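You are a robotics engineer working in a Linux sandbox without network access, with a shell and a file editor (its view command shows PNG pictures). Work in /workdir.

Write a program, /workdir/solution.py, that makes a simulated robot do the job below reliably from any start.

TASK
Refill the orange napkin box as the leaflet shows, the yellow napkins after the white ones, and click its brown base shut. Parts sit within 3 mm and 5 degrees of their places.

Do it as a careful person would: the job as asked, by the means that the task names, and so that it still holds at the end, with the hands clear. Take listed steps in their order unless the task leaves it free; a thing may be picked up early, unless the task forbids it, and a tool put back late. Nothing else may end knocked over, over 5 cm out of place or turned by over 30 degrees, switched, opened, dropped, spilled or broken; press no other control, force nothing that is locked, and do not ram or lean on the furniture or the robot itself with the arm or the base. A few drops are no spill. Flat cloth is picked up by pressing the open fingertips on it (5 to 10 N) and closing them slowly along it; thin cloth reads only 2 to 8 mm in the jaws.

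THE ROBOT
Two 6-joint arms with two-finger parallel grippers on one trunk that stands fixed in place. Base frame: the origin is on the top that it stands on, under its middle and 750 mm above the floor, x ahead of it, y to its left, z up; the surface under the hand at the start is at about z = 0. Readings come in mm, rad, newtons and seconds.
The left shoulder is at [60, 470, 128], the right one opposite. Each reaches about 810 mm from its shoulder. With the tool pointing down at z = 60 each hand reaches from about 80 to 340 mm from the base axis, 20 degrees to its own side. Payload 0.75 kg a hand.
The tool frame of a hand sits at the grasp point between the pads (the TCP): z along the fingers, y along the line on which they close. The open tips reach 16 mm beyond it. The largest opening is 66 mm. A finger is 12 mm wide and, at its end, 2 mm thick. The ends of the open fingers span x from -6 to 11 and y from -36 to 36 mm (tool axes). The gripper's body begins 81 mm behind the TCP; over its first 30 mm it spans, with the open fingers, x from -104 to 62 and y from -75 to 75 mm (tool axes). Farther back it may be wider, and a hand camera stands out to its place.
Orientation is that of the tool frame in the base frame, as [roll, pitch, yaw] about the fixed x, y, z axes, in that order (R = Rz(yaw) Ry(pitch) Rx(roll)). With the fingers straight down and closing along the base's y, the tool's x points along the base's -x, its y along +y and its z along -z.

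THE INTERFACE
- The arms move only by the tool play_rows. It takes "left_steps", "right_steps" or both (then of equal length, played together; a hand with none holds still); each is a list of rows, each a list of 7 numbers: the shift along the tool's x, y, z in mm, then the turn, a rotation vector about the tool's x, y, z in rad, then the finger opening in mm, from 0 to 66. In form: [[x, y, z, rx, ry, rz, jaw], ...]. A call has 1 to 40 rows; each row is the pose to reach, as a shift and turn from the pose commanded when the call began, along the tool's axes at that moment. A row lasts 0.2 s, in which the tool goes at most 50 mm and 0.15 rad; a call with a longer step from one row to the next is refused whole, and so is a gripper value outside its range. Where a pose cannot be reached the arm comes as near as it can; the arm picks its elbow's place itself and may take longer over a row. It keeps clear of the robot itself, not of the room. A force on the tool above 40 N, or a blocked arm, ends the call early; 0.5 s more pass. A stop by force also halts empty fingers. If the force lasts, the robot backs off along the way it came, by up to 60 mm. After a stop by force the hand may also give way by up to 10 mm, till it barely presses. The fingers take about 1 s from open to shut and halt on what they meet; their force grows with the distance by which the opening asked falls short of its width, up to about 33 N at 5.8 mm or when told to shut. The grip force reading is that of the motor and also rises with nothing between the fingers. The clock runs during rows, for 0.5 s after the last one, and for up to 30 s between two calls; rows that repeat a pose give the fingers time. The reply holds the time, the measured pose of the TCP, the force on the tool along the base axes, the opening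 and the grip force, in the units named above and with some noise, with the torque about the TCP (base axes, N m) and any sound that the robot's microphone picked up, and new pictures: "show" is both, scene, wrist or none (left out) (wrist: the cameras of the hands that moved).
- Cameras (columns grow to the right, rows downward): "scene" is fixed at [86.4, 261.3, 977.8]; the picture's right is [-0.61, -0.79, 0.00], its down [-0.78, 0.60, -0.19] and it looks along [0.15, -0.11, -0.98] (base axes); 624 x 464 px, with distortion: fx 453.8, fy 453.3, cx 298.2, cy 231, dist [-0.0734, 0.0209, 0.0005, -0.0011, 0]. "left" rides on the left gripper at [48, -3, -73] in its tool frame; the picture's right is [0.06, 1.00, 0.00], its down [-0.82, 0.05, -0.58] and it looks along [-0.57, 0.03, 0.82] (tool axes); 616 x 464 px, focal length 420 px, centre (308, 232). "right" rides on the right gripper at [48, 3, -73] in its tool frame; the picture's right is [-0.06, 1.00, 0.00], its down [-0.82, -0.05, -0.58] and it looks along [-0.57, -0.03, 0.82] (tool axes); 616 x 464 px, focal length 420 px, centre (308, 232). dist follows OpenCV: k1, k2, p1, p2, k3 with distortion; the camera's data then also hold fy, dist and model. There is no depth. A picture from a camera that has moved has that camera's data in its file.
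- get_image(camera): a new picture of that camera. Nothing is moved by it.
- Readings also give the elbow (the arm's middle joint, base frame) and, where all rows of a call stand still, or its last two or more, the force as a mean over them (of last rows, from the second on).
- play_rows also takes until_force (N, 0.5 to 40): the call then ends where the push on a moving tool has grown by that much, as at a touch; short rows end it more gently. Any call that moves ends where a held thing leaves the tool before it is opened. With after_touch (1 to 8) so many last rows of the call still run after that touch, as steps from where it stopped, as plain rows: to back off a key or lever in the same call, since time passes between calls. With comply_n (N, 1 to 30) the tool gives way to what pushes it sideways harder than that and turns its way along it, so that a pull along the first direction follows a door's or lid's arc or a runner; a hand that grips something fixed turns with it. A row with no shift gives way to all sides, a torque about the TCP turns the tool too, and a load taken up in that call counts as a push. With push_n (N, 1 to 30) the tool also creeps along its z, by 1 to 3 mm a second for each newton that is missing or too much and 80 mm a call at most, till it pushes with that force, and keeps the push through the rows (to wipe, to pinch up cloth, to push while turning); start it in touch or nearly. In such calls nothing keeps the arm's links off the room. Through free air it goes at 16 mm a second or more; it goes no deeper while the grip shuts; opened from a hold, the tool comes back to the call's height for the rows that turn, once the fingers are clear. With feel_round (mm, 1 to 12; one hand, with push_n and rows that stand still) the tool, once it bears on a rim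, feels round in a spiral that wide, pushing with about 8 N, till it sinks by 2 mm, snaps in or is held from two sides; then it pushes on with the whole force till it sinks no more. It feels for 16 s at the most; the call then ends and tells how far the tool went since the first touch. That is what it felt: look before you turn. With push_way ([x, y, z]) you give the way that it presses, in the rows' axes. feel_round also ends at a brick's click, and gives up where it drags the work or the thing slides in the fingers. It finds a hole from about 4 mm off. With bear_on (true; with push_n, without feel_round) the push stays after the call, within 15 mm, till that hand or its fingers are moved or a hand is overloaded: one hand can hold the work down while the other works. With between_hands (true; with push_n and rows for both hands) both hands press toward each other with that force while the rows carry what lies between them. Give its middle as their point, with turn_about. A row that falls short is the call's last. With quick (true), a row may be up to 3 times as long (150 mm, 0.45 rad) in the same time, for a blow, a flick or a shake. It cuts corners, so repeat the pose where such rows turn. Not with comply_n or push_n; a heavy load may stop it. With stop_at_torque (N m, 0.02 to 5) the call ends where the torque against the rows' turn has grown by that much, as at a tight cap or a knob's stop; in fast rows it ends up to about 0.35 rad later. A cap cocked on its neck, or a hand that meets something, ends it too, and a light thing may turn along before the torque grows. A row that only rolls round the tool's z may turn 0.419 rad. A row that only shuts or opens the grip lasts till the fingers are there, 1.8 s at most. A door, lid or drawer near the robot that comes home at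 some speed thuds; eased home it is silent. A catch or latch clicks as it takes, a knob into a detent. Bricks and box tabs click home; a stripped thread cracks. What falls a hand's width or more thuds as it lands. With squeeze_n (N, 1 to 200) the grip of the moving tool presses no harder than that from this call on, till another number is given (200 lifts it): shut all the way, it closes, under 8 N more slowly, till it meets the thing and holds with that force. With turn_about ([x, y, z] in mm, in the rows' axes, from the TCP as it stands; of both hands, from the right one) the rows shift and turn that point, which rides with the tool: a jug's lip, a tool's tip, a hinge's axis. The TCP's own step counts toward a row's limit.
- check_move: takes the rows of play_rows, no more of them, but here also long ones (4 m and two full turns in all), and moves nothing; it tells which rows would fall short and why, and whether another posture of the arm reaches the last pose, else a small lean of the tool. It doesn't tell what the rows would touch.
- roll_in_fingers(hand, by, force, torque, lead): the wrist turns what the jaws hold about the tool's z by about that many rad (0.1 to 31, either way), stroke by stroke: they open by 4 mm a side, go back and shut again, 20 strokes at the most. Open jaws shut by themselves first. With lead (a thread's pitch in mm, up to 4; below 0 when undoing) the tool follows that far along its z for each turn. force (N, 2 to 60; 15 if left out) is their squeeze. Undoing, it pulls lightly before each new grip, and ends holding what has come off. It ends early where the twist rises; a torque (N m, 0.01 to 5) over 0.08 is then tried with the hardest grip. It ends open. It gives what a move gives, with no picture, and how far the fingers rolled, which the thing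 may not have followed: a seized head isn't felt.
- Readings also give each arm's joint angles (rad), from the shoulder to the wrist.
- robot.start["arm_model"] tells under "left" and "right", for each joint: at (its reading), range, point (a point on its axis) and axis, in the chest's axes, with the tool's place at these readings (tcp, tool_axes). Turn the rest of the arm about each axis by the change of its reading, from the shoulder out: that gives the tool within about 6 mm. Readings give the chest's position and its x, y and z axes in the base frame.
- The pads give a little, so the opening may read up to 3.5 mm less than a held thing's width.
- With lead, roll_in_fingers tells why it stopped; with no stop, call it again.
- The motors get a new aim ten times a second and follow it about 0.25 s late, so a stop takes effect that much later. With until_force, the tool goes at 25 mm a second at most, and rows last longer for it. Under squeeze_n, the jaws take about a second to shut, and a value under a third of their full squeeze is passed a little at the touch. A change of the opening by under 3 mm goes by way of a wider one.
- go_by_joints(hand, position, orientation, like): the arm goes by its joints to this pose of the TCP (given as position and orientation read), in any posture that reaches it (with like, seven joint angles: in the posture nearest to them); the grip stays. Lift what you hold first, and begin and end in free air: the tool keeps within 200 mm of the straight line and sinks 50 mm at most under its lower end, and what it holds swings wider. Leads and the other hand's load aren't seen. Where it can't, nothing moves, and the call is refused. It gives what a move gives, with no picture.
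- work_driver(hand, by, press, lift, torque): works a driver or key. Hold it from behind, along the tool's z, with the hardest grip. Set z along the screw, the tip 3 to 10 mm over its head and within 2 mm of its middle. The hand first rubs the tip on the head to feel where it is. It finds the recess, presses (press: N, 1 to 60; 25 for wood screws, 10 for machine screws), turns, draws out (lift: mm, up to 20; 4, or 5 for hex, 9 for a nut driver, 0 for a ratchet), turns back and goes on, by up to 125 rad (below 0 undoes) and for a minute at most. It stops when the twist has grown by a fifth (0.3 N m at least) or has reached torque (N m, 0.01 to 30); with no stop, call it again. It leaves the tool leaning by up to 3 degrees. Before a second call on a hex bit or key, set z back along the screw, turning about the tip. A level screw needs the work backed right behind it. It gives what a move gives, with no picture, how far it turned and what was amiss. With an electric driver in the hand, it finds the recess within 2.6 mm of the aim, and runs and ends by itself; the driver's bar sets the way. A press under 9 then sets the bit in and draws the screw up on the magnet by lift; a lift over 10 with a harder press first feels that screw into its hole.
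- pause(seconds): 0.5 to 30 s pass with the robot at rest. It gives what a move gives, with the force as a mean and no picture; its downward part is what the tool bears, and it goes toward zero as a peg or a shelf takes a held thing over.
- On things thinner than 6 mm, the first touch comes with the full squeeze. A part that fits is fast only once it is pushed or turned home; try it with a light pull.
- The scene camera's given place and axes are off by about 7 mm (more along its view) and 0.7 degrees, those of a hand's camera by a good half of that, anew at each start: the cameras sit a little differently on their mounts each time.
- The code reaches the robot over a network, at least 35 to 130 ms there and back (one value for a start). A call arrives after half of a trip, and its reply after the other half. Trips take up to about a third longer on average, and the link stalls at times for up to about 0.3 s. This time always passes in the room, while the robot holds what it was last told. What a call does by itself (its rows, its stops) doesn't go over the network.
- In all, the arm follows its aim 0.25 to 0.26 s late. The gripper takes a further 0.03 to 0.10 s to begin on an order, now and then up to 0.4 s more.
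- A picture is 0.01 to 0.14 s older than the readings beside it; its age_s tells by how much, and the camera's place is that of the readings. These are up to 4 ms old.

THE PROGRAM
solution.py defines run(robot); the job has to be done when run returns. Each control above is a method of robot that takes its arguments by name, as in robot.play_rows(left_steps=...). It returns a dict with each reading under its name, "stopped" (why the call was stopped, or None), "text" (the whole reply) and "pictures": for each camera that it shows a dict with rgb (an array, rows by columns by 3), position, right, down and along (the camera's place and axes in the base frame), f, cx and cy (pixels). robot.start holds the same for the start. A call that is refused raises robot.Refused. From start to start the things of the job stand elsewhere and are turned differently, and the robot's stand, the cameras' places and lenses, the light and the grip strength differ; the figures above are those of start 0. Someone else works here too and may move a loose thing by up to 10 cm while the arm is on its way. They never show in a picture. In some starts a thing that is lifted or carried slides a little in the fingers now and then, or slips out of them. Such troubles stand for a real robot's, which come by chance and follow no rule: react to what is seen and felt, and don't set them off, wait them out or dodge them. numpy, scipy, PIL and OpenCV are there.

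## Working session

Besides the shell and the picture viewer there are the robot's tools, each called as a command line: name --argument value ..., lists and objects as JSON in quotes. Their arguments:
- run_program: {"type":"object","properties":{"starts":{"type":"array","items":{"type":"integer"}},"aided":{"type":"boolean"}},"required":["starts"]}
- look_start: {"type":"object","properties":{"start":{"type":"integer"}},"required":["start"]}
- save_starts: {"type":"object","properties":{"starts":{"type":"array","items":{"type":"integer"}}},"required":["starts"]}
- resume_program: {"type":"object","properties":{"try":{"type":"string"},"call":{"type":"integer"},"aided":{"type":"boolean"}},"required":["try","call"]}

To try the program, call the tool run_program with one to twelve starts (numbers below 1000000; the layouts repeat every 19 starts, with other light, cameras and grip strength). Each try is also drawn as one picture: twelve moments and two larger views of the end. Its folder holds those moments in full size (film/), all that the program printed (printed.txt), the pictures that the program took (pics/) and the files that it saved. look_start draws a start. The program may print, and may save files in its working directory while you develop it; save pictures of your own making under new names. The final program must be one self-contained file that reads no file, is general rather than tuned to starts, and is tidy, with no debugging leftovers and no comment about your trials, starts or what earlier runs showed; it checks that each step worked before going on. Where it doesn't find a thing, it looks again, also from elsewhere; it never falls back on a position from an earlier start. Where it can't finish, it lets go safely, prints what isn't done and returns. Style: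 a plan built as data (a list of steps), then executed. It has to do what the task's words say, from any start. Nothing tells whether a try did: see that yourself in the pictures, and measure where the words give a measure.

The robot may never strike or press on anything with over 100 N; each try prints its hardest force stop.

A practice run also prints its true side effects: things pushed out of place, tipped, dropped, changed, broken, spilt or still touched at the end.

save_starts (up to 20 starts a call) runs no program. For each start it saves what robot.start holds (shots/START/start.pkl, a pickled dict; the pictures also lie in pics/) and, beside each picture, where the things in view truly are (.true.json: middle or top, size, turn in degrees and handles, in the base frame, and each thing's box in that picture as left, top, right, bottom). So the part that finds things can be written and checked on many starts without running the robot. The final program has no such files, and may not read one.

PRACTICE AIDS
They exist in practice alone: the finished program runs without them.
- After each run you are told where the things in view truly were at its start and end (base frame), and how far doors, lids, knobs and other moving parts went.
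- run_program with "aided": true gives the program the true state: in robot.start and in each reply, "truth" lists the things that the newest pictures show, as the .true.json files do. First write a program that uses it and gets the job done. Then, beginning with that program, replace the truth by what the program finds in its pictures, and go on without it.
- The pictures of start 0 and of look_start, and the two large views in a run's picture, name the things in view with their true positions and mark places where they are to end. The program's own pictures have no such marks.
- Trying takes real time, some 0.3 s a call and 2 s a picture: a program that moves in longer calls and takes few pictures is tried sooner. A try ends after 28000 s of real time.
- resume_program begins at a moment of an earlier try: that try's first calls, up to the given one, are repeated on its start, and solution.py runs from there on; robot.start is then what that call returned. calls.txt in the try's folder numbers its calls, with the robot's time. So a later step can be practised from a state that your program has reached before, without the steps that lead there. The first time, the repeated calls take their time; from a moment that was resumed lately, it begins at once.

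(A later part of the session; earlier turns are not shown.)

View /workdir/v/sheet0.png

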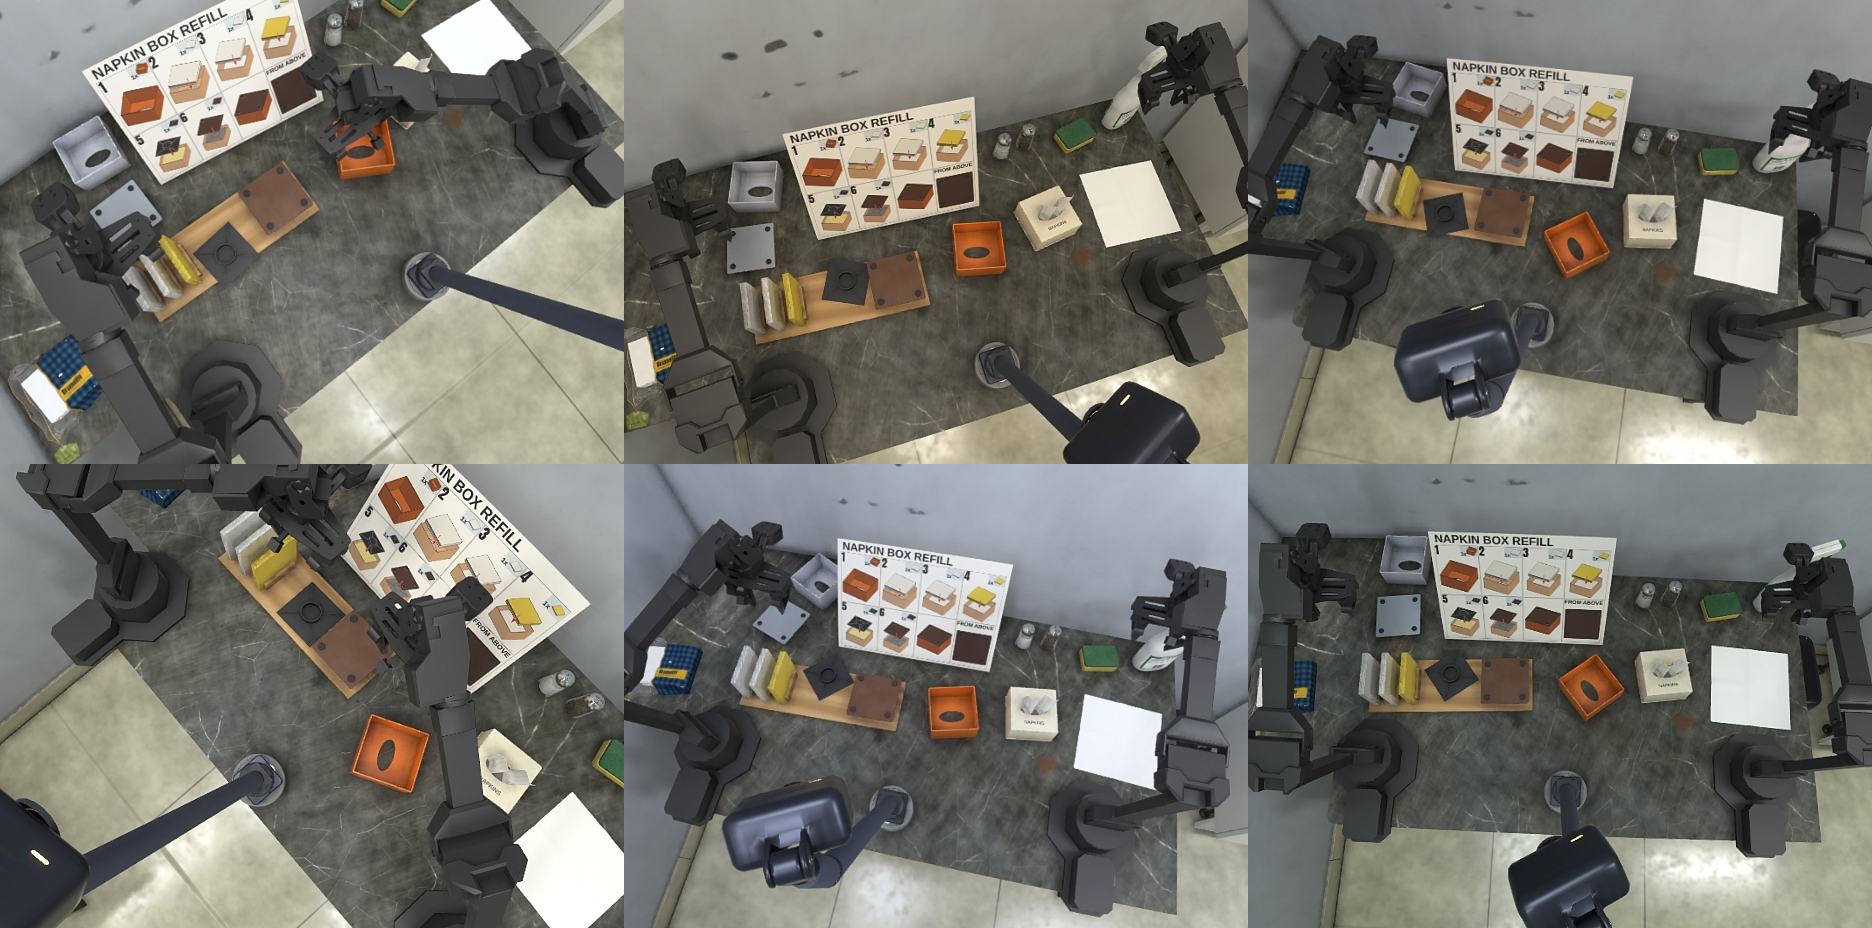

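View /workdir/v/sheet6.png

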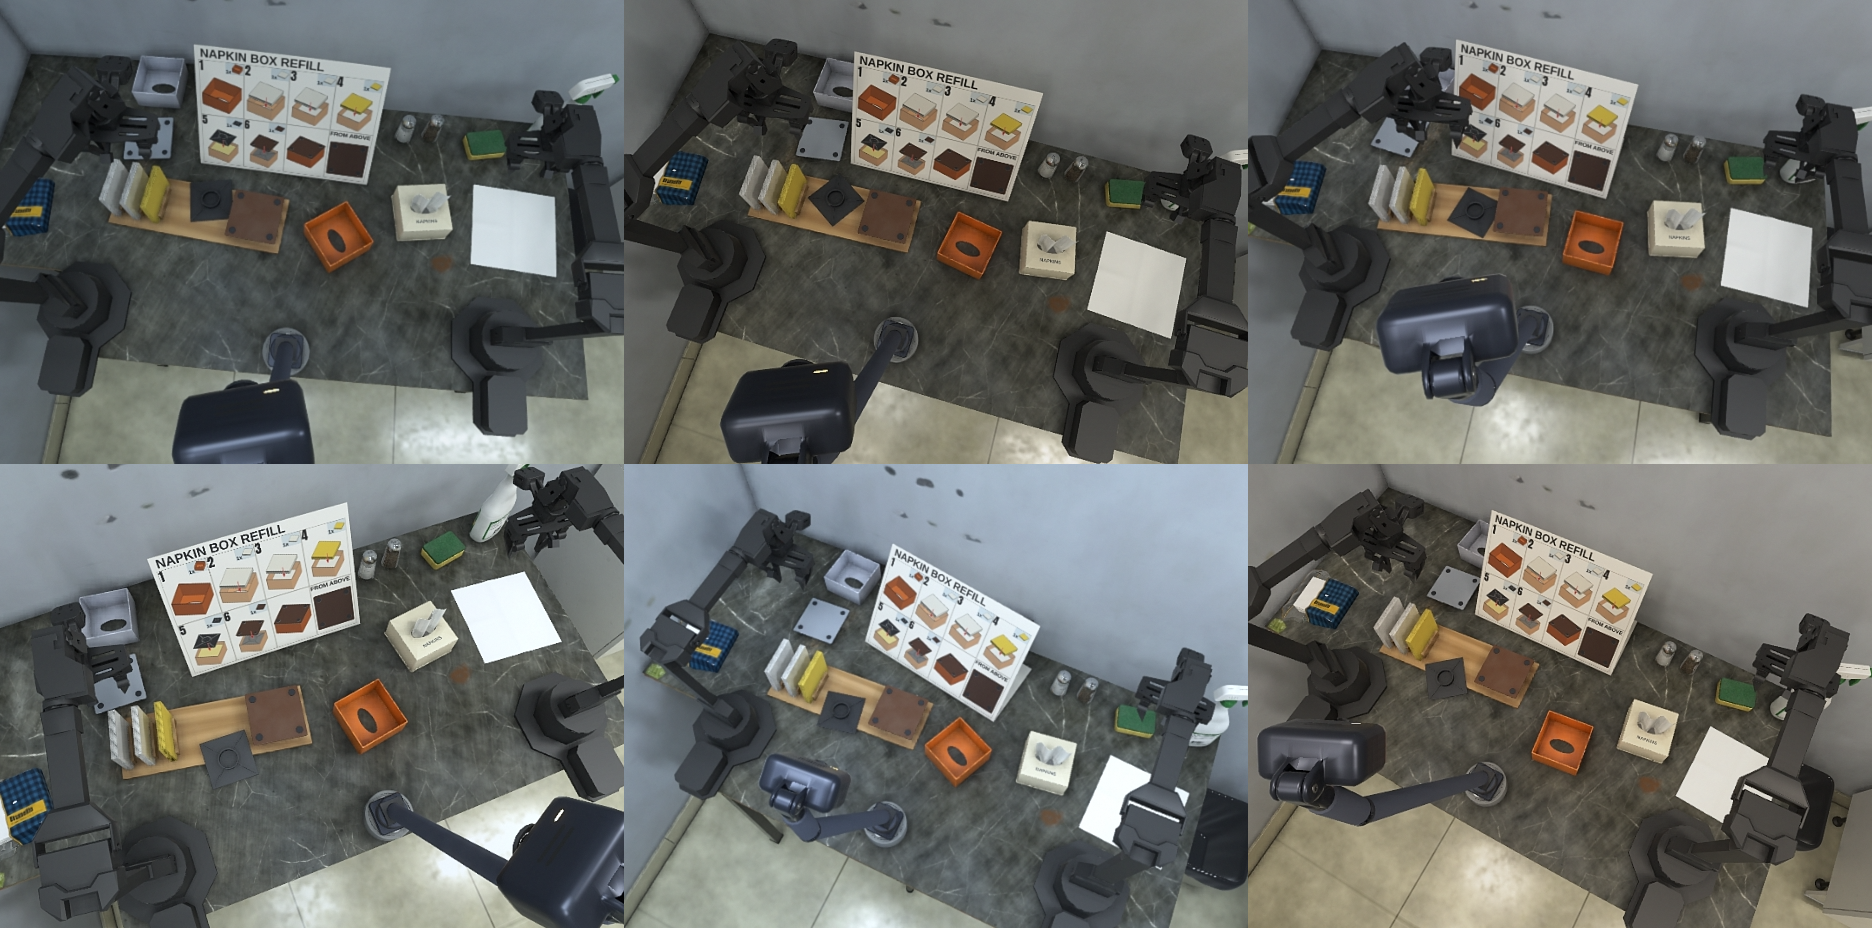

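View /workdir/v/sheet12.png

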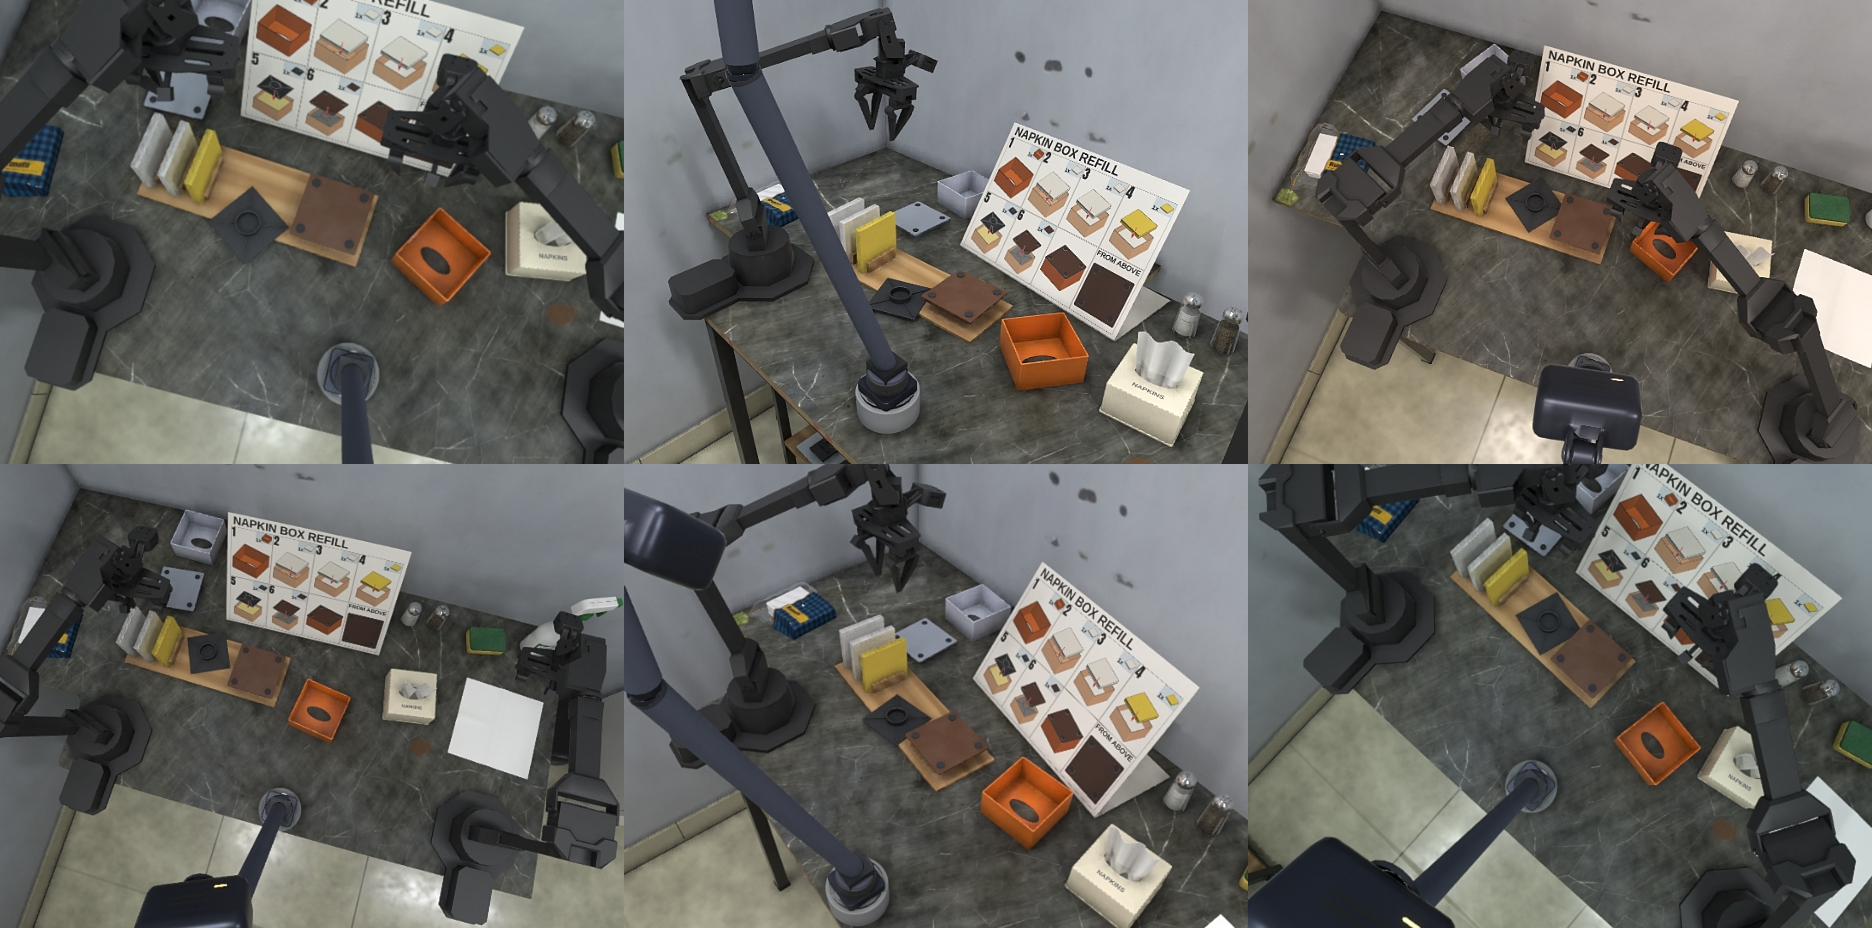

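```bash
cd /workdir; grep -vE "wad|lifter|brown|board" v/tab.txt | grep -E "==|leaflet|full napkin box \[|napkin box \[|napkin box base" | head -130;  grep -v == v/tab.txt | sed 's/\[.*//' | sort | uniq -c
```

```text
== 0 L [295.1, 414.1, 329.8] R [290.0, -5.5, 226.7] cam [ 86.4 261.3 977.8] [-0.0, -0.1, 128.1]
    full napkin box [350.0, -240.0, 35.0] [116.0, 116.0, 60.0] -82.0 180
    full napkin box base [350.0, -240.0, 7.0] [119.0, 119.0, 14.0] -82.0 180
    napkin box base [504.0, 435.0, 7.0] [119.0, 119.0, 14.0] -88.0 0
    napkin box leaflet [581.0, 111.0, 133.0] [420.0, 193.0, 265.0] -98.0 0
    orange napkin box [305.0, -72.0, 30.0] [116.0, 116.0, 60.0] -120.0 0
== 1 L [352.4, 485.3, 301.3] R [396.5, -469.8, 296.8] cam [ -35.4  171.3 1122.7] [0.0, 0.0, 128.0]
    full napkin box [300.0, -240.0, 35.0] [116.0, 116.0, 60.0] -82.0 180
    napkin box [593.0, 443.0, 30.0] [116.0, 116.0, 60.0] -105.0 0
    napkin box base [442.0, 490.0, 7.0] [119.0, 119.0, 14.0] -98.0 0
    orange napkin box [273.0, -48.0, 30.0] [116.0, 116.0, 60.0] -103.0 0
== 2 L [323.6, 395.5, 286.6] R [396.8, -470.8, 283.2] cam [-142.4  -73.3 1100.4] [0.0, 0.0, 128.1]
    full napkin box [300.0, -240.0, 35.0] [116.0, 116.0, 60.0] -82.0 180
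    napkin box base [431.0, 471.0, 7.0] [119.0, 119.0, 14.0] -95.0 0
    orange napkin box [208.0, -71.0, 30.0] [116.0, 116.0, 60.0] -144.0 0
== 3 L [288.1, 207.4, 288.2] R [289.1, -27.6, 260.6] cam [ 54.2 -71.9 952.9] [0.1, -0.2, 128.0]
    full napkin box [350.0, -290.0, 35.0] [116.0, 116.0, 60.0] -82.0 180
    full napkin box base [350.0, -290.0, 7.0] [119.0, 119.0, 14.0] -82.0 180
    napkin box base [484.0, 462.0, 7.0] [119.0, 119.0, 14.0] -103.0 0
    napkin box leaflet [534.0, 53.0, 133.0] [420.0, 193.0, 265.0] -92.0 0
    orange napkin box [221.0, -128.0, 30.0] [116.0, 116.0, 60.0] -151.0 0
== 4 L [314.9, 330.4, 306.8] R [396.9, -470.0, 302.8] cam [-149.  -103.8 1074.3] [0.0, -0.0, 128.0]
    full napkin box [300.0, -290.0, 35.0] [116.0, 116.0, 60.0] -82.0 180
    full napkin box base [300.0, -290.0, 7.0] [119.0, 119.0, 14.0] -82.0 180
    napkin box base [449.0, 432.0, 7.0] [119.0, 119.0, 14.0] -111.0 0
    orange napkin box [264.0, -95.0, 30.0] [116.0, 116.0, 60.0] -75.0 0
== 5 L [306.3, 469.8, 339.0] R [396.0, -469.8, 204.3] cam [ -64.4   40.3 1118.6] [0.0, 0.0, 127.9]
    full napkin box [300.0, -240.0, 35.0] [116.0, 116.0, 60.0] -82.0 180
    full napkin box base [300.0, -240.0, 7.0] [119.0, 119.0, 14.0] -82.0 180
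    napkin box base [452.0, 464.0, 7.0] [119.0, 119.0, 14.0] -84.0 0
    orange napkin box [261.0, -56.0, 30.0] [116.0, 116.0, 60.0] -142.0 0
== 6 L [285.5, 306.6, 341.6] R [395.9, -469.6, 204.5] cam [ -77.8  -22.7 1071.5] [-0.1, -0.0, 128.0]
    full napkin box [350.0, -290.0, 35.0] [116.0, 116.0, 60.0] -82.0 180
    full napkin box base [350.0, -290.0, 7.0] [119.0, 119.0, 14.0] -82.0 180
    orange napkin box [270.0, -95.0, 30.0] [116.0, 116.0, 60.0] 35.0 0
== 7 L [292.4, 299.8, 330.3] R [395.6, -470.2, 204.6] cam [ -57.4  -82.6 1090.8] [0.1, 0.1, 128.0]
    full napkin box [300.0, -290.0, 35.0] [116.0, 116.0, 60.0] -82.0 180
    full napkin box base [300.0, -290.0, 7.0] [119.0, 119.0, 14.0] -82.0 180
    orange napkin box [260.0, -104.0, 30.0] [116.0, 116.0, 60.0] 80.0 0
== 8 L [270.9, 228.9, 309.5] R [395.9, -469.9, 204.8] cam [-173.9  -65.9 1055.1] [-0.1, -0.1, 128.1]
    full napkin box [300.0, -290.0, 35.0] [116.0, 116.0, 60.0] -82.0 180
    full napkin box base [300.0, -290.0, 7.0] [119.0, 119.0, 14.0] -82.0 180
    orange napkin box [227.0, -100.0, 30.0] [116.0, 116.0, 60.0] 85.0 0
== 9 L [363.2, 434.0, 257.5] R [395.9, -470.3, 205.2] cam [ -51.3  212.4 1094.9] [0.0, -0.0, 128.0]
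    full napkin box [350.0, -240.0, 35.0] [116.0, 116.0, 60.0] -82.0 180
    full napkin box base [350.0, -240.0, 7.0] [119.0, 119.0, 14.0] -82.0 180
    napkin box base [496.0, 462.0, 7.0] [119.0, 119.0, 14.0] -91.0 0
    orange napkin box [211.0, -47.0, 30.0] [116.0, 116.0, 60.0] 10.0 0
== 10 L [382.3, 431.4, 262.5] R [396.5, -469.3, 258.2] cam [-259.  -235.9 1385.6] [0.0, -0.0, 128.0]
    full napkin box [300.0, -290.0, 35.0] [116.0, 116.0, 60.0] -82.0 180
    napkin box [600.0, 408.0, 30.0] [116.0, 116.0, 60.0] -94.0 0
    napkin box base [442.0, 426.0, 7.0] [119.0, 119.0, 14.0] -87.0 0
    orange napkin box [236.0, -81.0, 30.0] [116.0, 116.0, 60.0] 66.0 0
== 11 L [283.8, 351.5, 286.9] R [396.7, -469.6, 281.9] cam [-124.6 -217.5 1090.5] [-0.1, 0.1, 128.0]
    full napkin box [300.0, -290.0, 35.0] [116.0, 116.0, 60.0] -82.0 180
    napkin box base [452.0, 376.0, 7.0] [119.0, 119.0, 14.0] -86.0 0
    orange napkin box [175.0, -116.0, 30.0] [116.0, 116.0, 60.0] -84.0 0
== 12 L [287.7, 304.4, 329.3] R [289.5, -23.4, 228.1] cam [-32.7  82.9 963.8] [0.1, -0.1, 127.9]
    full napkin box [300.0, -290.0, 35.0] [116.0, 116.0, 60.0] -82.0 180
    full napkin box base [300.0, -290.0, 7.0] [119.0, 119.0, 14.0] -82.0 180
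    napkin box base [452.0, 424.0, 7.0] [119.0, 119.0, 14.0] -91.0 0
    napkin box leaflet [500.0, 82.0, 133.0] [420.0, 193.0, 265.0] -94.0 0
    orange napkin box [229.0, -112.0, 30.0] [116.0, 116.0, 60.0] 59.0 0
== 13 L [278.3, 312.8, 313.0] R [395.8, -469.9, 204.9] cam [-420.1 -506.   713.3] [-0.0, -0.1, 127.9]
    full napkin box [300.0, -290.0, 35.0] [116.0, 116.0, 60.0] -82.0 180
    full napkin box base [300.0, -290.0, 7.0] [119.0, 119.0, 14.0] -82.0 180
    napkin box base [446.0, 399.0, 7.0] [119.0, 119.0, 14.0] -92.0 0
    orange napkin box [259.0, -107.0, 30.0] [116.0, 116.0, 60.0] -35.0 0
== 14 L [388.8, 316.6, 229.7] R [290.4, -1.1, 229.6] cam [-159.1   28.8 1274.2] [0.1, -0.0, 128.1]
    full napkin box [350.0, -240.0, 35.0] [116.0, 116.0, 60.0] -82.0 180
    full napkin box base [350.0, -240.0, 7.0] [119.0, 119.0, 14.0] -82.0 180
    napkin box [627.0, 463.0, 30.0] [116.0, 116.0, 60.0] -117.0 0
    napkin box base [489.0, 540.0, 7.0] [119.0, 119.0, 14.0] -110.0 0
    napkin box leaflet [537.0, 100.0, 133.0] [420.0, 193.0, 265.0] -89.0 0
    orange napkin box [339.0, -72.0, 30.0] [116.0, 116.0, 60.0] 67.0 0
== 15 L [329.6, 378.0, 260.4] R [395.8, -469.4, 204.7] cam [  -0.   -50.9 1117.1] [0.1, 0.1, 128.0]
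    full napkin box [350.0, -240.0, 35.0] [116.0, 116.0, 60.0] -82.0 180
    full napkin box base [350.0, -240.0, 7.0] [119.0, 119.0, 14.0] -82.0 180
    napkin box base [495.0, 433.0, 7.0] [119.0, 119.0, 14.0] -86.0 0
    orange napkin box [254.0, -29.0, 30.0] [116.0, 116.0, 60.0] -100.0 0
== 16 L [286.1, 305.9, 351.6] R [395.7, -470.1, 204.6] cam [-184.5 -419.1  916.6] [-0.2, 0.1, 128.1]
    full napkin box [350.0, -240.0, 35.0] [116.0, 116.0, 60.0] -82.0 180
    full napkin box base [350.0, -240.0, 7.0] [119.0, 119.0, 14.0] -82.0 180
    orange napkin box [334.0, -40.0, 30.0] [116.0, 116.0, 60.0] -82.0 0
== 17 L [336.8, 248.8, 229.3] R [348.1, -64.3, 227.2] cam [ 17.7 -11.7 961.4] [0.0, 0.0, 128.0]
    full napkin box [300.0, -290.0, 35.0] [116.0, 116.0, 60.0] -82.0 180
    full napkin box base [300.0, -290.0, 7.0] [119.0, 119.0, 14.0] -82.0 180
    napkin box [601.0, 353.0, 30.0] [116.0, 116.0, 60.0] -94.0 0
    napkin box base [443.0, 370.0, 7.0] [119.0, 119.0, 14.0] -87.0 0
    napkin box leaflet [503.0, 24.0, 133.0] [420.0, 193.0, 265.0] -90.0 0
    orange napkin box [224.0, -131.0, 30.0] [116.0, 116.0, 60.0] 79.0 0
== 18 L [279.2, 311.7, 353.8] R [289.9, -5.8, 226.7] cam [ 51.7 145.7 967.6] [0.1, 0.1, 128.1]
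    full napkin box [350.0, -240.0, 35.0] [116.0, 116.0, 60.0] -82.0 180
    full napkin box base [350.0, -240.0, 7.0] [119.0, 119.0, 14.0] -82.0 180
    napkin box base [490.0, 471.0, 7.0] [119.0, 119.0, 14.0] -93.0 0
    napkin box leaflet [556.0, 125.0, 133.0] [420.0, 193.0, 265.0] -95.0 0
    orange napkin box [268.0, -55.0, 30.0] [116.0, 116.0, 60.0] -38.0 0
     15     boxed napkin stack 
     19     brown snap base 
     19     full napkin box 
     15     full napkin box base 
     19     lifter plate 
      4     napkin box 
     15     napkin box base 
      6     napkin box leaflet 
     13     open paper napkin 
     19     orange napkin box 
     16     pepper shaker 
     15     refill board 
     11     salt shaker 
     13     sponge 
     13     spray bottle 
      8     spray bottle trigger 
     19     standing paper napkin 
     38     white napkin wad 
     19     yellow napkin wad 
```

```bash
cd /workdir; python3 - <<'E'
from PIL import Image
import pickle
def g(s,c): return Image.fromarray(pickle.load(open(f'shots/{s}/start.pkl','rb'))['pictures'][c]['rgb'])
g(13,'scene').crop((190,110,590,400)).resize((1600,1160),Image.LANCZOS).save('v/a.png')
im=Image.new('RGB',(616*3,464*2))
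for i,(s,c) in enumerate([(3,'left'),(3,'right'),(17,'left'),(17,'right'),(14,'left'),(12,'right')]):
    im.paste(g(s,c).rotate(180),(616*(i%3),464*(i//3)))
im.save('v/b.png')
E
```

```text
(no output)
```

View /workdir/v/a.png

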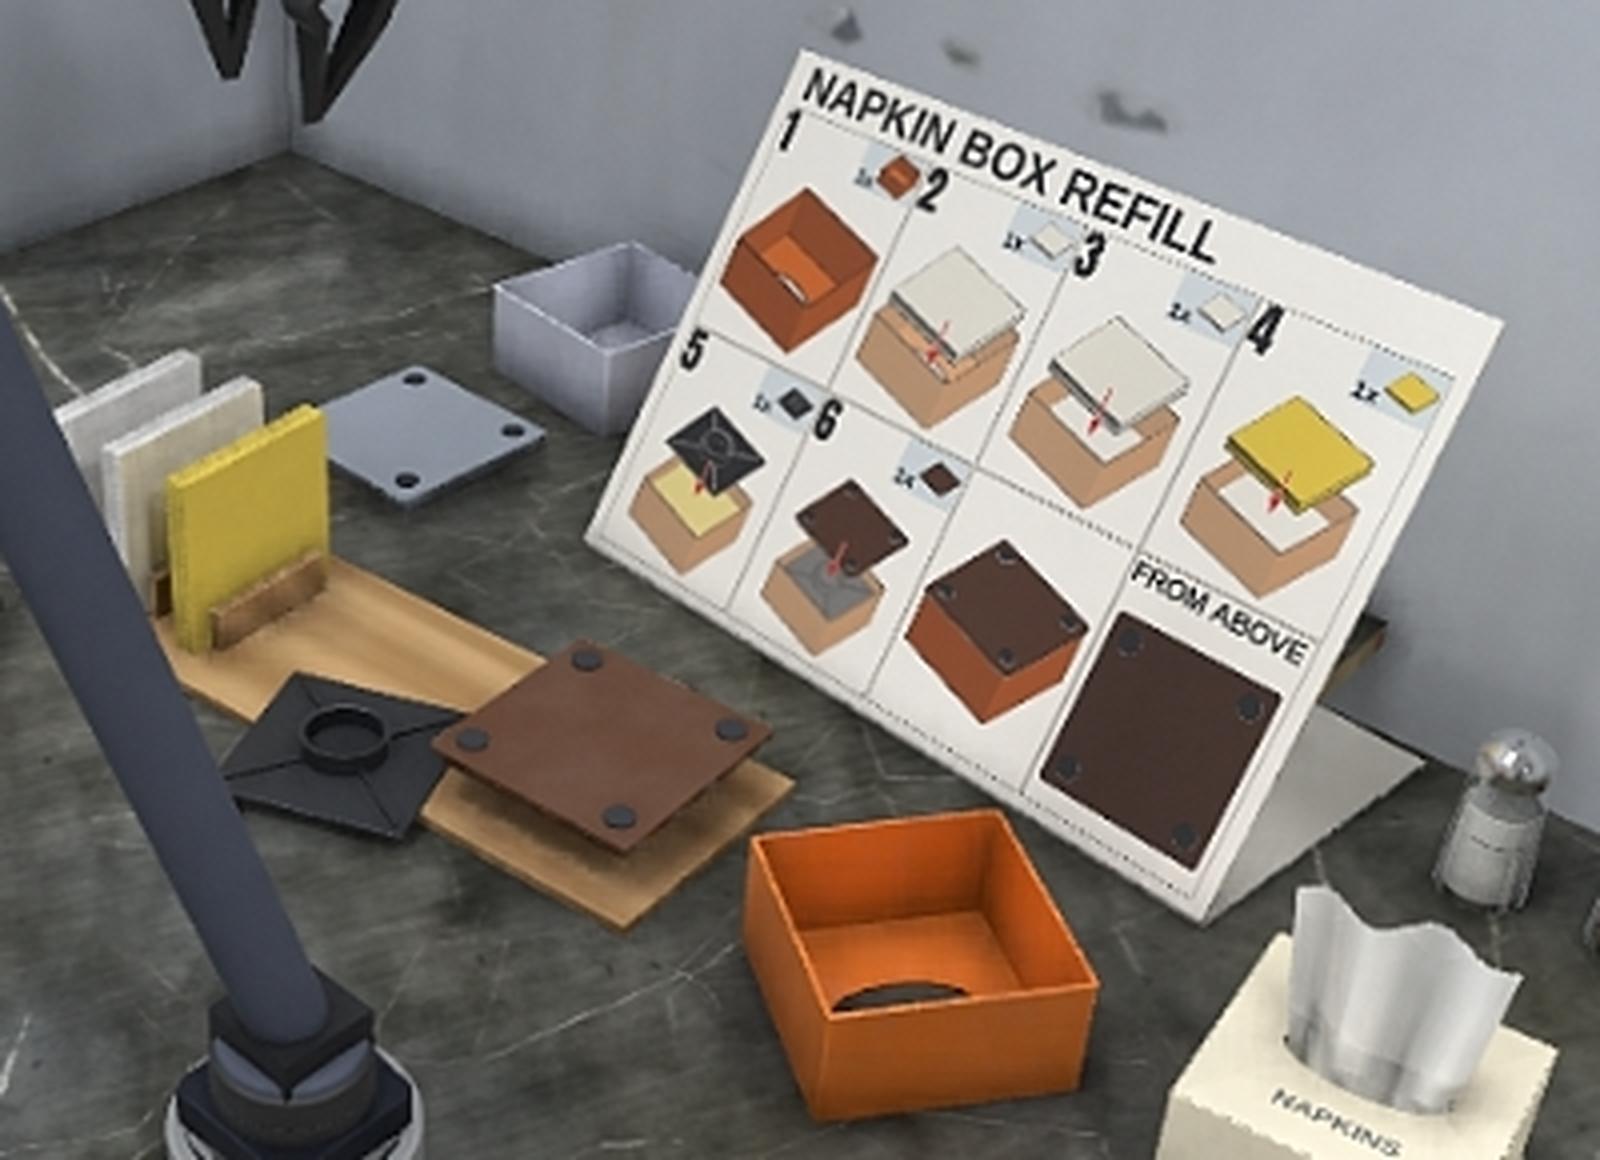

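View /workdir/v/b.png

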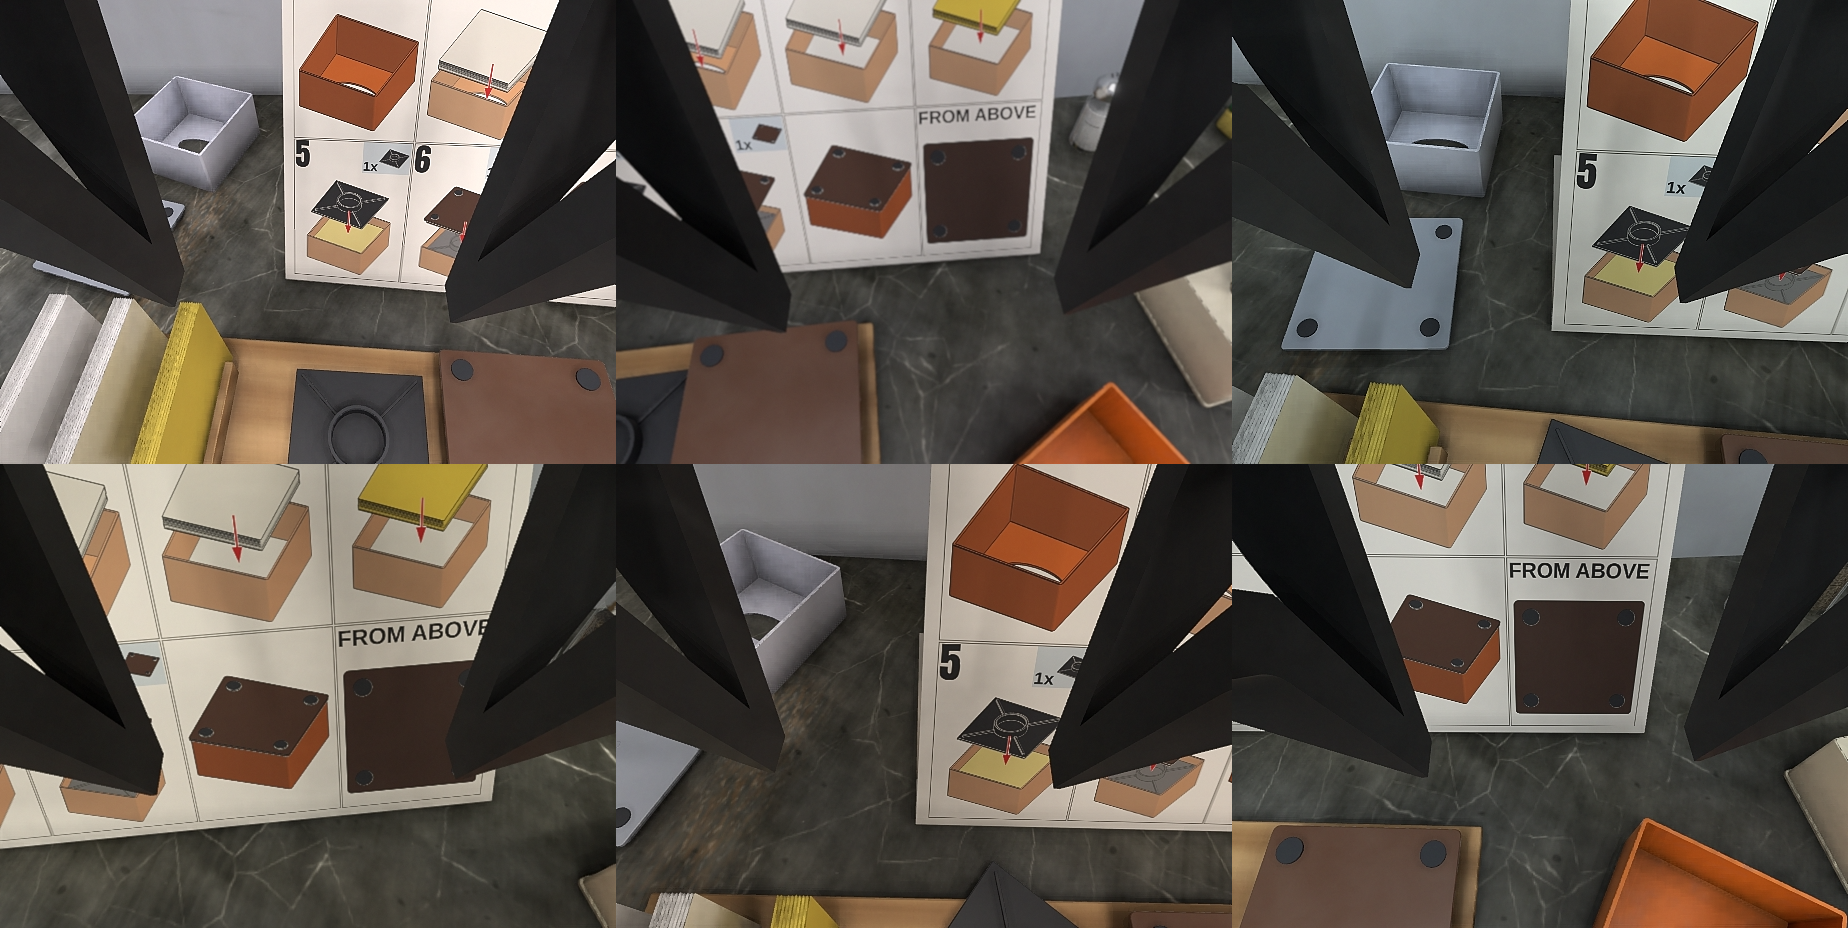

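```bash
cd /workdir; cat > dev/kin.py <<'E'
import numpy as np
from scipy.spatial.transform import Rotation as Rot
def rv(v): return Rot.from_rotvec(v).as_matrix()
def logr(R): return Rot.from_matrix(R).as_rotvec()
def pose(R=None,p=(0,0,0)):
    T=np.eye(4)
    if R is not None: T[:3,:3]=R
    T[:3,3]=p
    return T
def inv(T): return pose(T[:3,:3].T,-T[:3,:3].T@T[:3,3])
def unit(v):
    v=np.asarray(v,float); return v/np.linalg.norm(v)
def frame(z,x):
    z=unit(z); x=unit(np.asarray(x,float)-z*np.dot(x,z)); return np.column_stack([x,np.cross(z,x),z])
class Chain:
    def __init__(s,start,hand):
        m=start['arm_model'][hand]
        s.at=np.array(m['at']); s.range=np.array(m['range']); s.axis=np.array(m['axis'],float)
        c=np.array(start['chest position']); s.point=np.array(m['point'])+c
        s.T0=pose(Rot.from_matrix(np.array(m['tool_axes']).T).as_matrix(),np.array(m['tcp'])+c)
        s.idx=[i for i in range(7) if np.linalg.norm(s.axis[i])>.5]
    def fk(s,q,jac=False):
        T=np.eye(4); ax=[];pt=[]
        for i in s.idx:
            a=unit(s.axis[i]); ax.append(T[:3,:3]@a); pt.append(T[:3,:3]@s.point[i]+T[:3,3])
            R=rv(a*(q[i]-s.at[i])); T=T@pose(R,s.point[i]-R@s.point[i])
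        T=T@s.T0
        if not jac: return T
        ax=np.array(ax);pt=np.array(pt)
        return T,np.vstack([np.cross(ax,T[:3,3]-pt).T,ax.T]),pt
    def ik(s,T,q):
        q=np.array(q,float); W=np.array([1,1,1,200,200,200.])
        for it in range(60):
            F,J,_=s.fk(q,True)
            e=np.r_[T[:3,3]-F[:3,3],logr(T[:3,:3]@F[:3,:3].T)]*W
            if np.linalg.norm(e)<.05: break
            J=J*W[:,None]
            d=np.linalg.solve(J.T@J+np.eye(6)*25,J.T@e)
            q[s.idx]+=d*min(1,.3/np.abs(d).max())
            q=np.clip(q,s.range[:,0],s.range[:,1])
        return q,np.linalg.norm(e)
E
cat > dev/x1.py <<'E'
import pickle
class H:
    def __init__(s,robot):
        s.r=robot; s.last=robot.start; s.log=[]
        s.cmd={h:s.read(h) for h in('left','right')}; s.jaw={'left':66,'right':66}
    def read(s,h): return pose(Rot.from_euler('xyz',s.last[h+'_orientation']).as_matrix(),s.last[h+'_position'])
    def go(s,h,T,jaw=None,show=None,v=35,w=.12,tag='',**k):
        if jaw is not None: s.jaw[h]=jaw
        D=inv(s.cmd[h])@T; d=D[:3,3]; r=logr(D[:3,:3])
        n=int(max(np.linalg.norm(d)/v,np.linalg.norm(r)/w))+1
        rows=[list(d*i/n)+list(r*i/n)+[s.jaw[h]] for i in range(1,n+1)]
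        rows+=[rows[-1]]*2
        if show: k['show']=show
        s.last=s.r.play_rows(**{h+'_steps':rows},**k); s.cmd[h]=T
        s.log.append((tag,h,T,s.last))
        M=s.read(h)
        print(tag,h,'cmd',T[:3,3].round(1),'err',(M[:3,3]-T[:3,3]).round(1),np.degrees(logr(M[:3,:3]@T[:3,:3].T)).round(2),'F',s.last[h+'_contact_force'],'q',s.last[h+'_joint angles'],s.last['stopped'],s.last['time_s'])
        return s.last
CAM={'left':pose(np.column_stack([[.06,1,0],[-.82,.05,-.58],[-.57,.03,.82]]),[48,-3,-73]),'right':pose(np.column_stack([[-.06,1,0],[-.82,-.05,-.58],[-.57,-.03,.82]]),[48,3,-73])}
def look(target,az,el,dist):
    az=np.radians(az); 
    h=np.array([np.cos(az),np.sin(az),0]); up=np.array([0,0,1.])
    e=np.radians(el); a=h*np.cos(e)-up*np.sin(e)
    t=e+np.radians(35); z=h*np.cos(t)-up*np.sin(t); x=-h*np.sin(t)-up*np.cos(t)
    return pose(frame(z,x),np.array(target)-a*(dist-87))
def run(robot):
    h=H(robot)
    tr={t['name']:t for t in robot.start['truth']} if isinstance(robot.start['truth'],list) else print(robot.start['truth'])
    print(robot.start['truth'])
    b=np.array(tr['brown snap base']['centre']); o=np.array(tr['orange napkin box']['centre']); l=np.array(tr['lifter plate']['centre'])
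    h.go('right',pose(h.cmd['right'][:3,:3],[300,-300,260]))
    r=h.go('right',look(o+[0,0,30],60,60,220),show='both',tag='box')
    print(r['text']); print(r.keys())
    h.go('right',look(o+[0,0,30],60,35,180),show='wrist',tag='box')
    h.go('right',look(b,60,40,260),show='wrist',tag='base')
    h.go('right',look(b,20,30,230),show='wrist',tag='base')
    h.go('right',look(b,20,5,200),show='wrist',tag='base')
    h.go('right',look(b,20,5,200),show='wrist',tag='base')
    h.go('right',look(b,20,40,260),tag='base')
    h.go('right',look([250,100,200],70,20,300),tag='gr')
    h.go('left',look(l,-60,60,200),show='wrist',tag='lifter')
    h.go('left',look(l,-60,35,170),show='wrist',tag='lifter')
    h.go('left',pose(frame([0,0,-1],[0,-1,0]),[300,200,160]),show='both',tag='gr')
    robot.get_image(camera='right')
    h.go('left',pose(frame([0,0,-1],[0,-1,0]),[300,200,160]),jaw=10,show='both',tag='gr')
    robot.get_image(camera='right')
    h.go('left',pose(frame([0,0,-1],[-1,0,0]),[300,200,160]),jaw=0,show='both',tag='gr')
    r=robot.get_image(camera='right')
    print(r.keys(),r['text'])
    pickle.dump(h.log,open('log.pkl','wb'))
E
cat dev/kin.py dev/x1.py > solution.py
```

```text
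(no output)
```

run_program --starts '[0]' --aided true

```text
start 0: the program ran to its end; ended at 35 s after 17 calls; force stops 2, the hardest at 48 N; side effects: none; picture: runs/003_start0/film.png
truly, at the start (base frame, mm): orange napkin box middle [305.0, -72.0, 30.0], turned -120.0 degrees; white napkin wad middle [334.0, 483.0, 61.0], turned -90.0 degrees; white napkin wad middle [333.0, 435.0, 61.0], turned -90.0 degrees; yellow napkin wad middle [332.0, 388.0, 61.0], turned -90.0 degrees; lifter plate middle [297.0, 307.0, 15.0], turned -174.0 degrees; brown snap base middle [326.0, 152.0, 36.0], turned -91.0 degrees; standing paper napkin middle [349.0, -240.0, 90.0], its own corners [[348.0, -208.0, 40.0], [353.0, -272.0, 40.0], [355.0, -282.0, 138.0], [342.0, -198.0, 138.0]], 8% lying open; full napkin box middle [350.0, -240.0, 35.0], turned -82.0 degrees; full napkin box base middle [350.0, -240.0, 7.0], turned -82.0 degrees; napkin box leaflet middle [581.0, 111.0, 133.0], turned -98.0 degrees; refill board middle [330.0, 294.0, 19.0], turned -91.0 degrees; napkin box base middle [504.0, 435.0, 7.0], turned -88.0 degrees; salt shaker middle [570.0, -200.0, 44.0], turned -90.0 degrees; pepper shaker middle [580.0, -270.0, 44.0], turned -90.0 degrees
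truly, at the end (base frame, mm): orange napkin box middle [305.0, -72.0, 30.0], turned -120.0 degrees; white napkin wad middle [342.0, 482.0, 61.0], turned -90.0 degrees; white napkin wad middle [341.0, 434.0, 61.0], turned -90.0 degrees; yellow napkin wad middle [340.0, 387.0, 61.0], turned -90.0 degrees; lifter plate middle [303.0, 307.0, 15.0], turned -174.0 degrees; brown snap base middle [331.0, 151.0, 36.0], turned -92.0 degrees; refill board middle [336.0, 292.0, 19.0], turned -92.0 degrees; napkin box leaflet middle [581.0, 111.0, 133.0], turned -98.0 degrees; standing paper napkin middle [349.0, -240.0, 90.0], its own corners [[348.0, -208.0, 40.0], [353.0, -272.0, 40.0], [355.0, -282.0, 138.0], [342.0, -198.0, 138.0]], 8% lying open; full napkin box middle [350.0, -240.0, 35.0], turned -82.0 degrees; boxed napkin stack middle [350.0, -240.0, 22.0]; full napkin box base middle [350.0, -240.0, 7.0], turned -82.0 degrees; napkin box base middle [504.0, 435.0, 7.0], turned -88.0 degrees; napkin box middle [662.0, 415.0, 30.0], turned -95.0 degrees
orientation', 'right_contact_force', 'right_mean force', 'right_torque', 'right_grip_width', 'right_gripper_force', 'right_joint angles', 'right_elbow', "right joints allow a turn about the tool's z of", 'chest position', 'chest axes', 'truth', 'pictures'])
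box right cmd [ 266.9 -138.   113.3] err [-1.3  0.9 -3.7] [-0.55  0.42 -0.18] F [4.0, 4.7, -0.4] q [1.011, -0.014, 0.0, 2.035, 0.017, 0.785, -0.044] None 7.5
base right cmd [259.7  37.2 147.2] err [ 1.2 -4.   4.9] [ 0.41 -0.46  0.08] F [-2.2, -8.4, -2.3] q [1.208, 0.475, 0.0, 1.173, -0.049, 1.227, 0.169] None 9.6
base right cmd [209.6 109.6 107.5] err [ 0.5 -1.6  4.1] [ 0.44 -0.37  0.17] F [-0.6, -11.2, -1.3] q [1.443, 0.775, 0.0, 0.826, -0.4, 1.342, 1.147] None 11.8
base right cmd [220.2 113.5  45.8] err [1.6 0.6 8.7] [ 0.61 -0.35 -0.22] F [-0.1, 2.3, 3.5] q [1.539, 0.787, 0.0, 1.18, -0.984, 1.033, 1.672] None 13.6
base right cmd [220.2 113.5  45.8] err [1.4 0.5 8.3] [ 0.53 -0.32 -0.25] F [0.8, 1.0, 2.5] q [1.539, 0.787, 0.0, 1.18, -0.984, 1.033, 1.672] None 14.7
base right cmd [201.5 106.7 147.2] err [-1.6 -0.7  5. ] [ 0.38 -0.79  0.11] F [-1.9, -8.1, -2.3] q [1.412, 0.93, 0.0, 0.353, -0.243, 1.716, 1.009] None 16.9
gr right cmd [181.5 -88.1 272.9] err [-2.   0.7 -2.2] [-0.57 -0.42 -0.13] F [0.9, 5.2, 3.0] q [1.292, -0.237, 0.0, 1.803, -0.059, 0.974, 0.086] None 19.6
lifter left cmd [268.8 355.9 112.9] err [ 4.4 -1.2 15.5] [-0.57 -1.98  1.82] F [-1.4, -1.0, 5.4] q [0.538, -0.295, 0.0, 2.224, -0.054, 1.258, -0.459] stopped in row 11 (left hand): the force on the tool passed its limit at 40 N (the readings are from after the stop); the commanded pose is now the measured one 22.5
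lifter left cmd [263.  365.9  62.6] err [ 12.2 -11.7  65.6] [11.49  3.78  2.36] F [-2.5, 1.8, 0.1] q [0.466, -0.419, 0.0, 2.332, 0.038, 1.084, -0.565] stopped in row 3 (left hand): the force on the tool passed its limit at 48 N (the readings are from after the stop); the commanded pose is now the measured one 23.7
gr left cmd [300. 200. 160.] err [ 25.  -26.6  22.7] [12.54  4.36  1.94] F [-4.6, 7.0, -2.9] q [0.88, 0.284, 0.0, 1.36, -0.077, 1.714, 2.482] None 29.1
gr left cmd [300. 200. 160.] err [ 24.8 -27.   22.8] [12.55  4.24  1.81] F [-0.7, 1.9, 0.0] q [0.881, 0.284, 0.0, 1.36, -0.077, 1.714, 2.482] None 31.1
gr left cmd [300. 200. 160.] err [ 24.1 -27.2  23.3] [12.59  4.37  2.43] F [-4.6, 5.9, -3.2] q [0.881, 0.286, 0.0, 1.356, -0.077, 1.719, 0.92] None 35.0
dict_keys(['stopped', 'text', 'taken', 'truth', 'pictures']) taken
```

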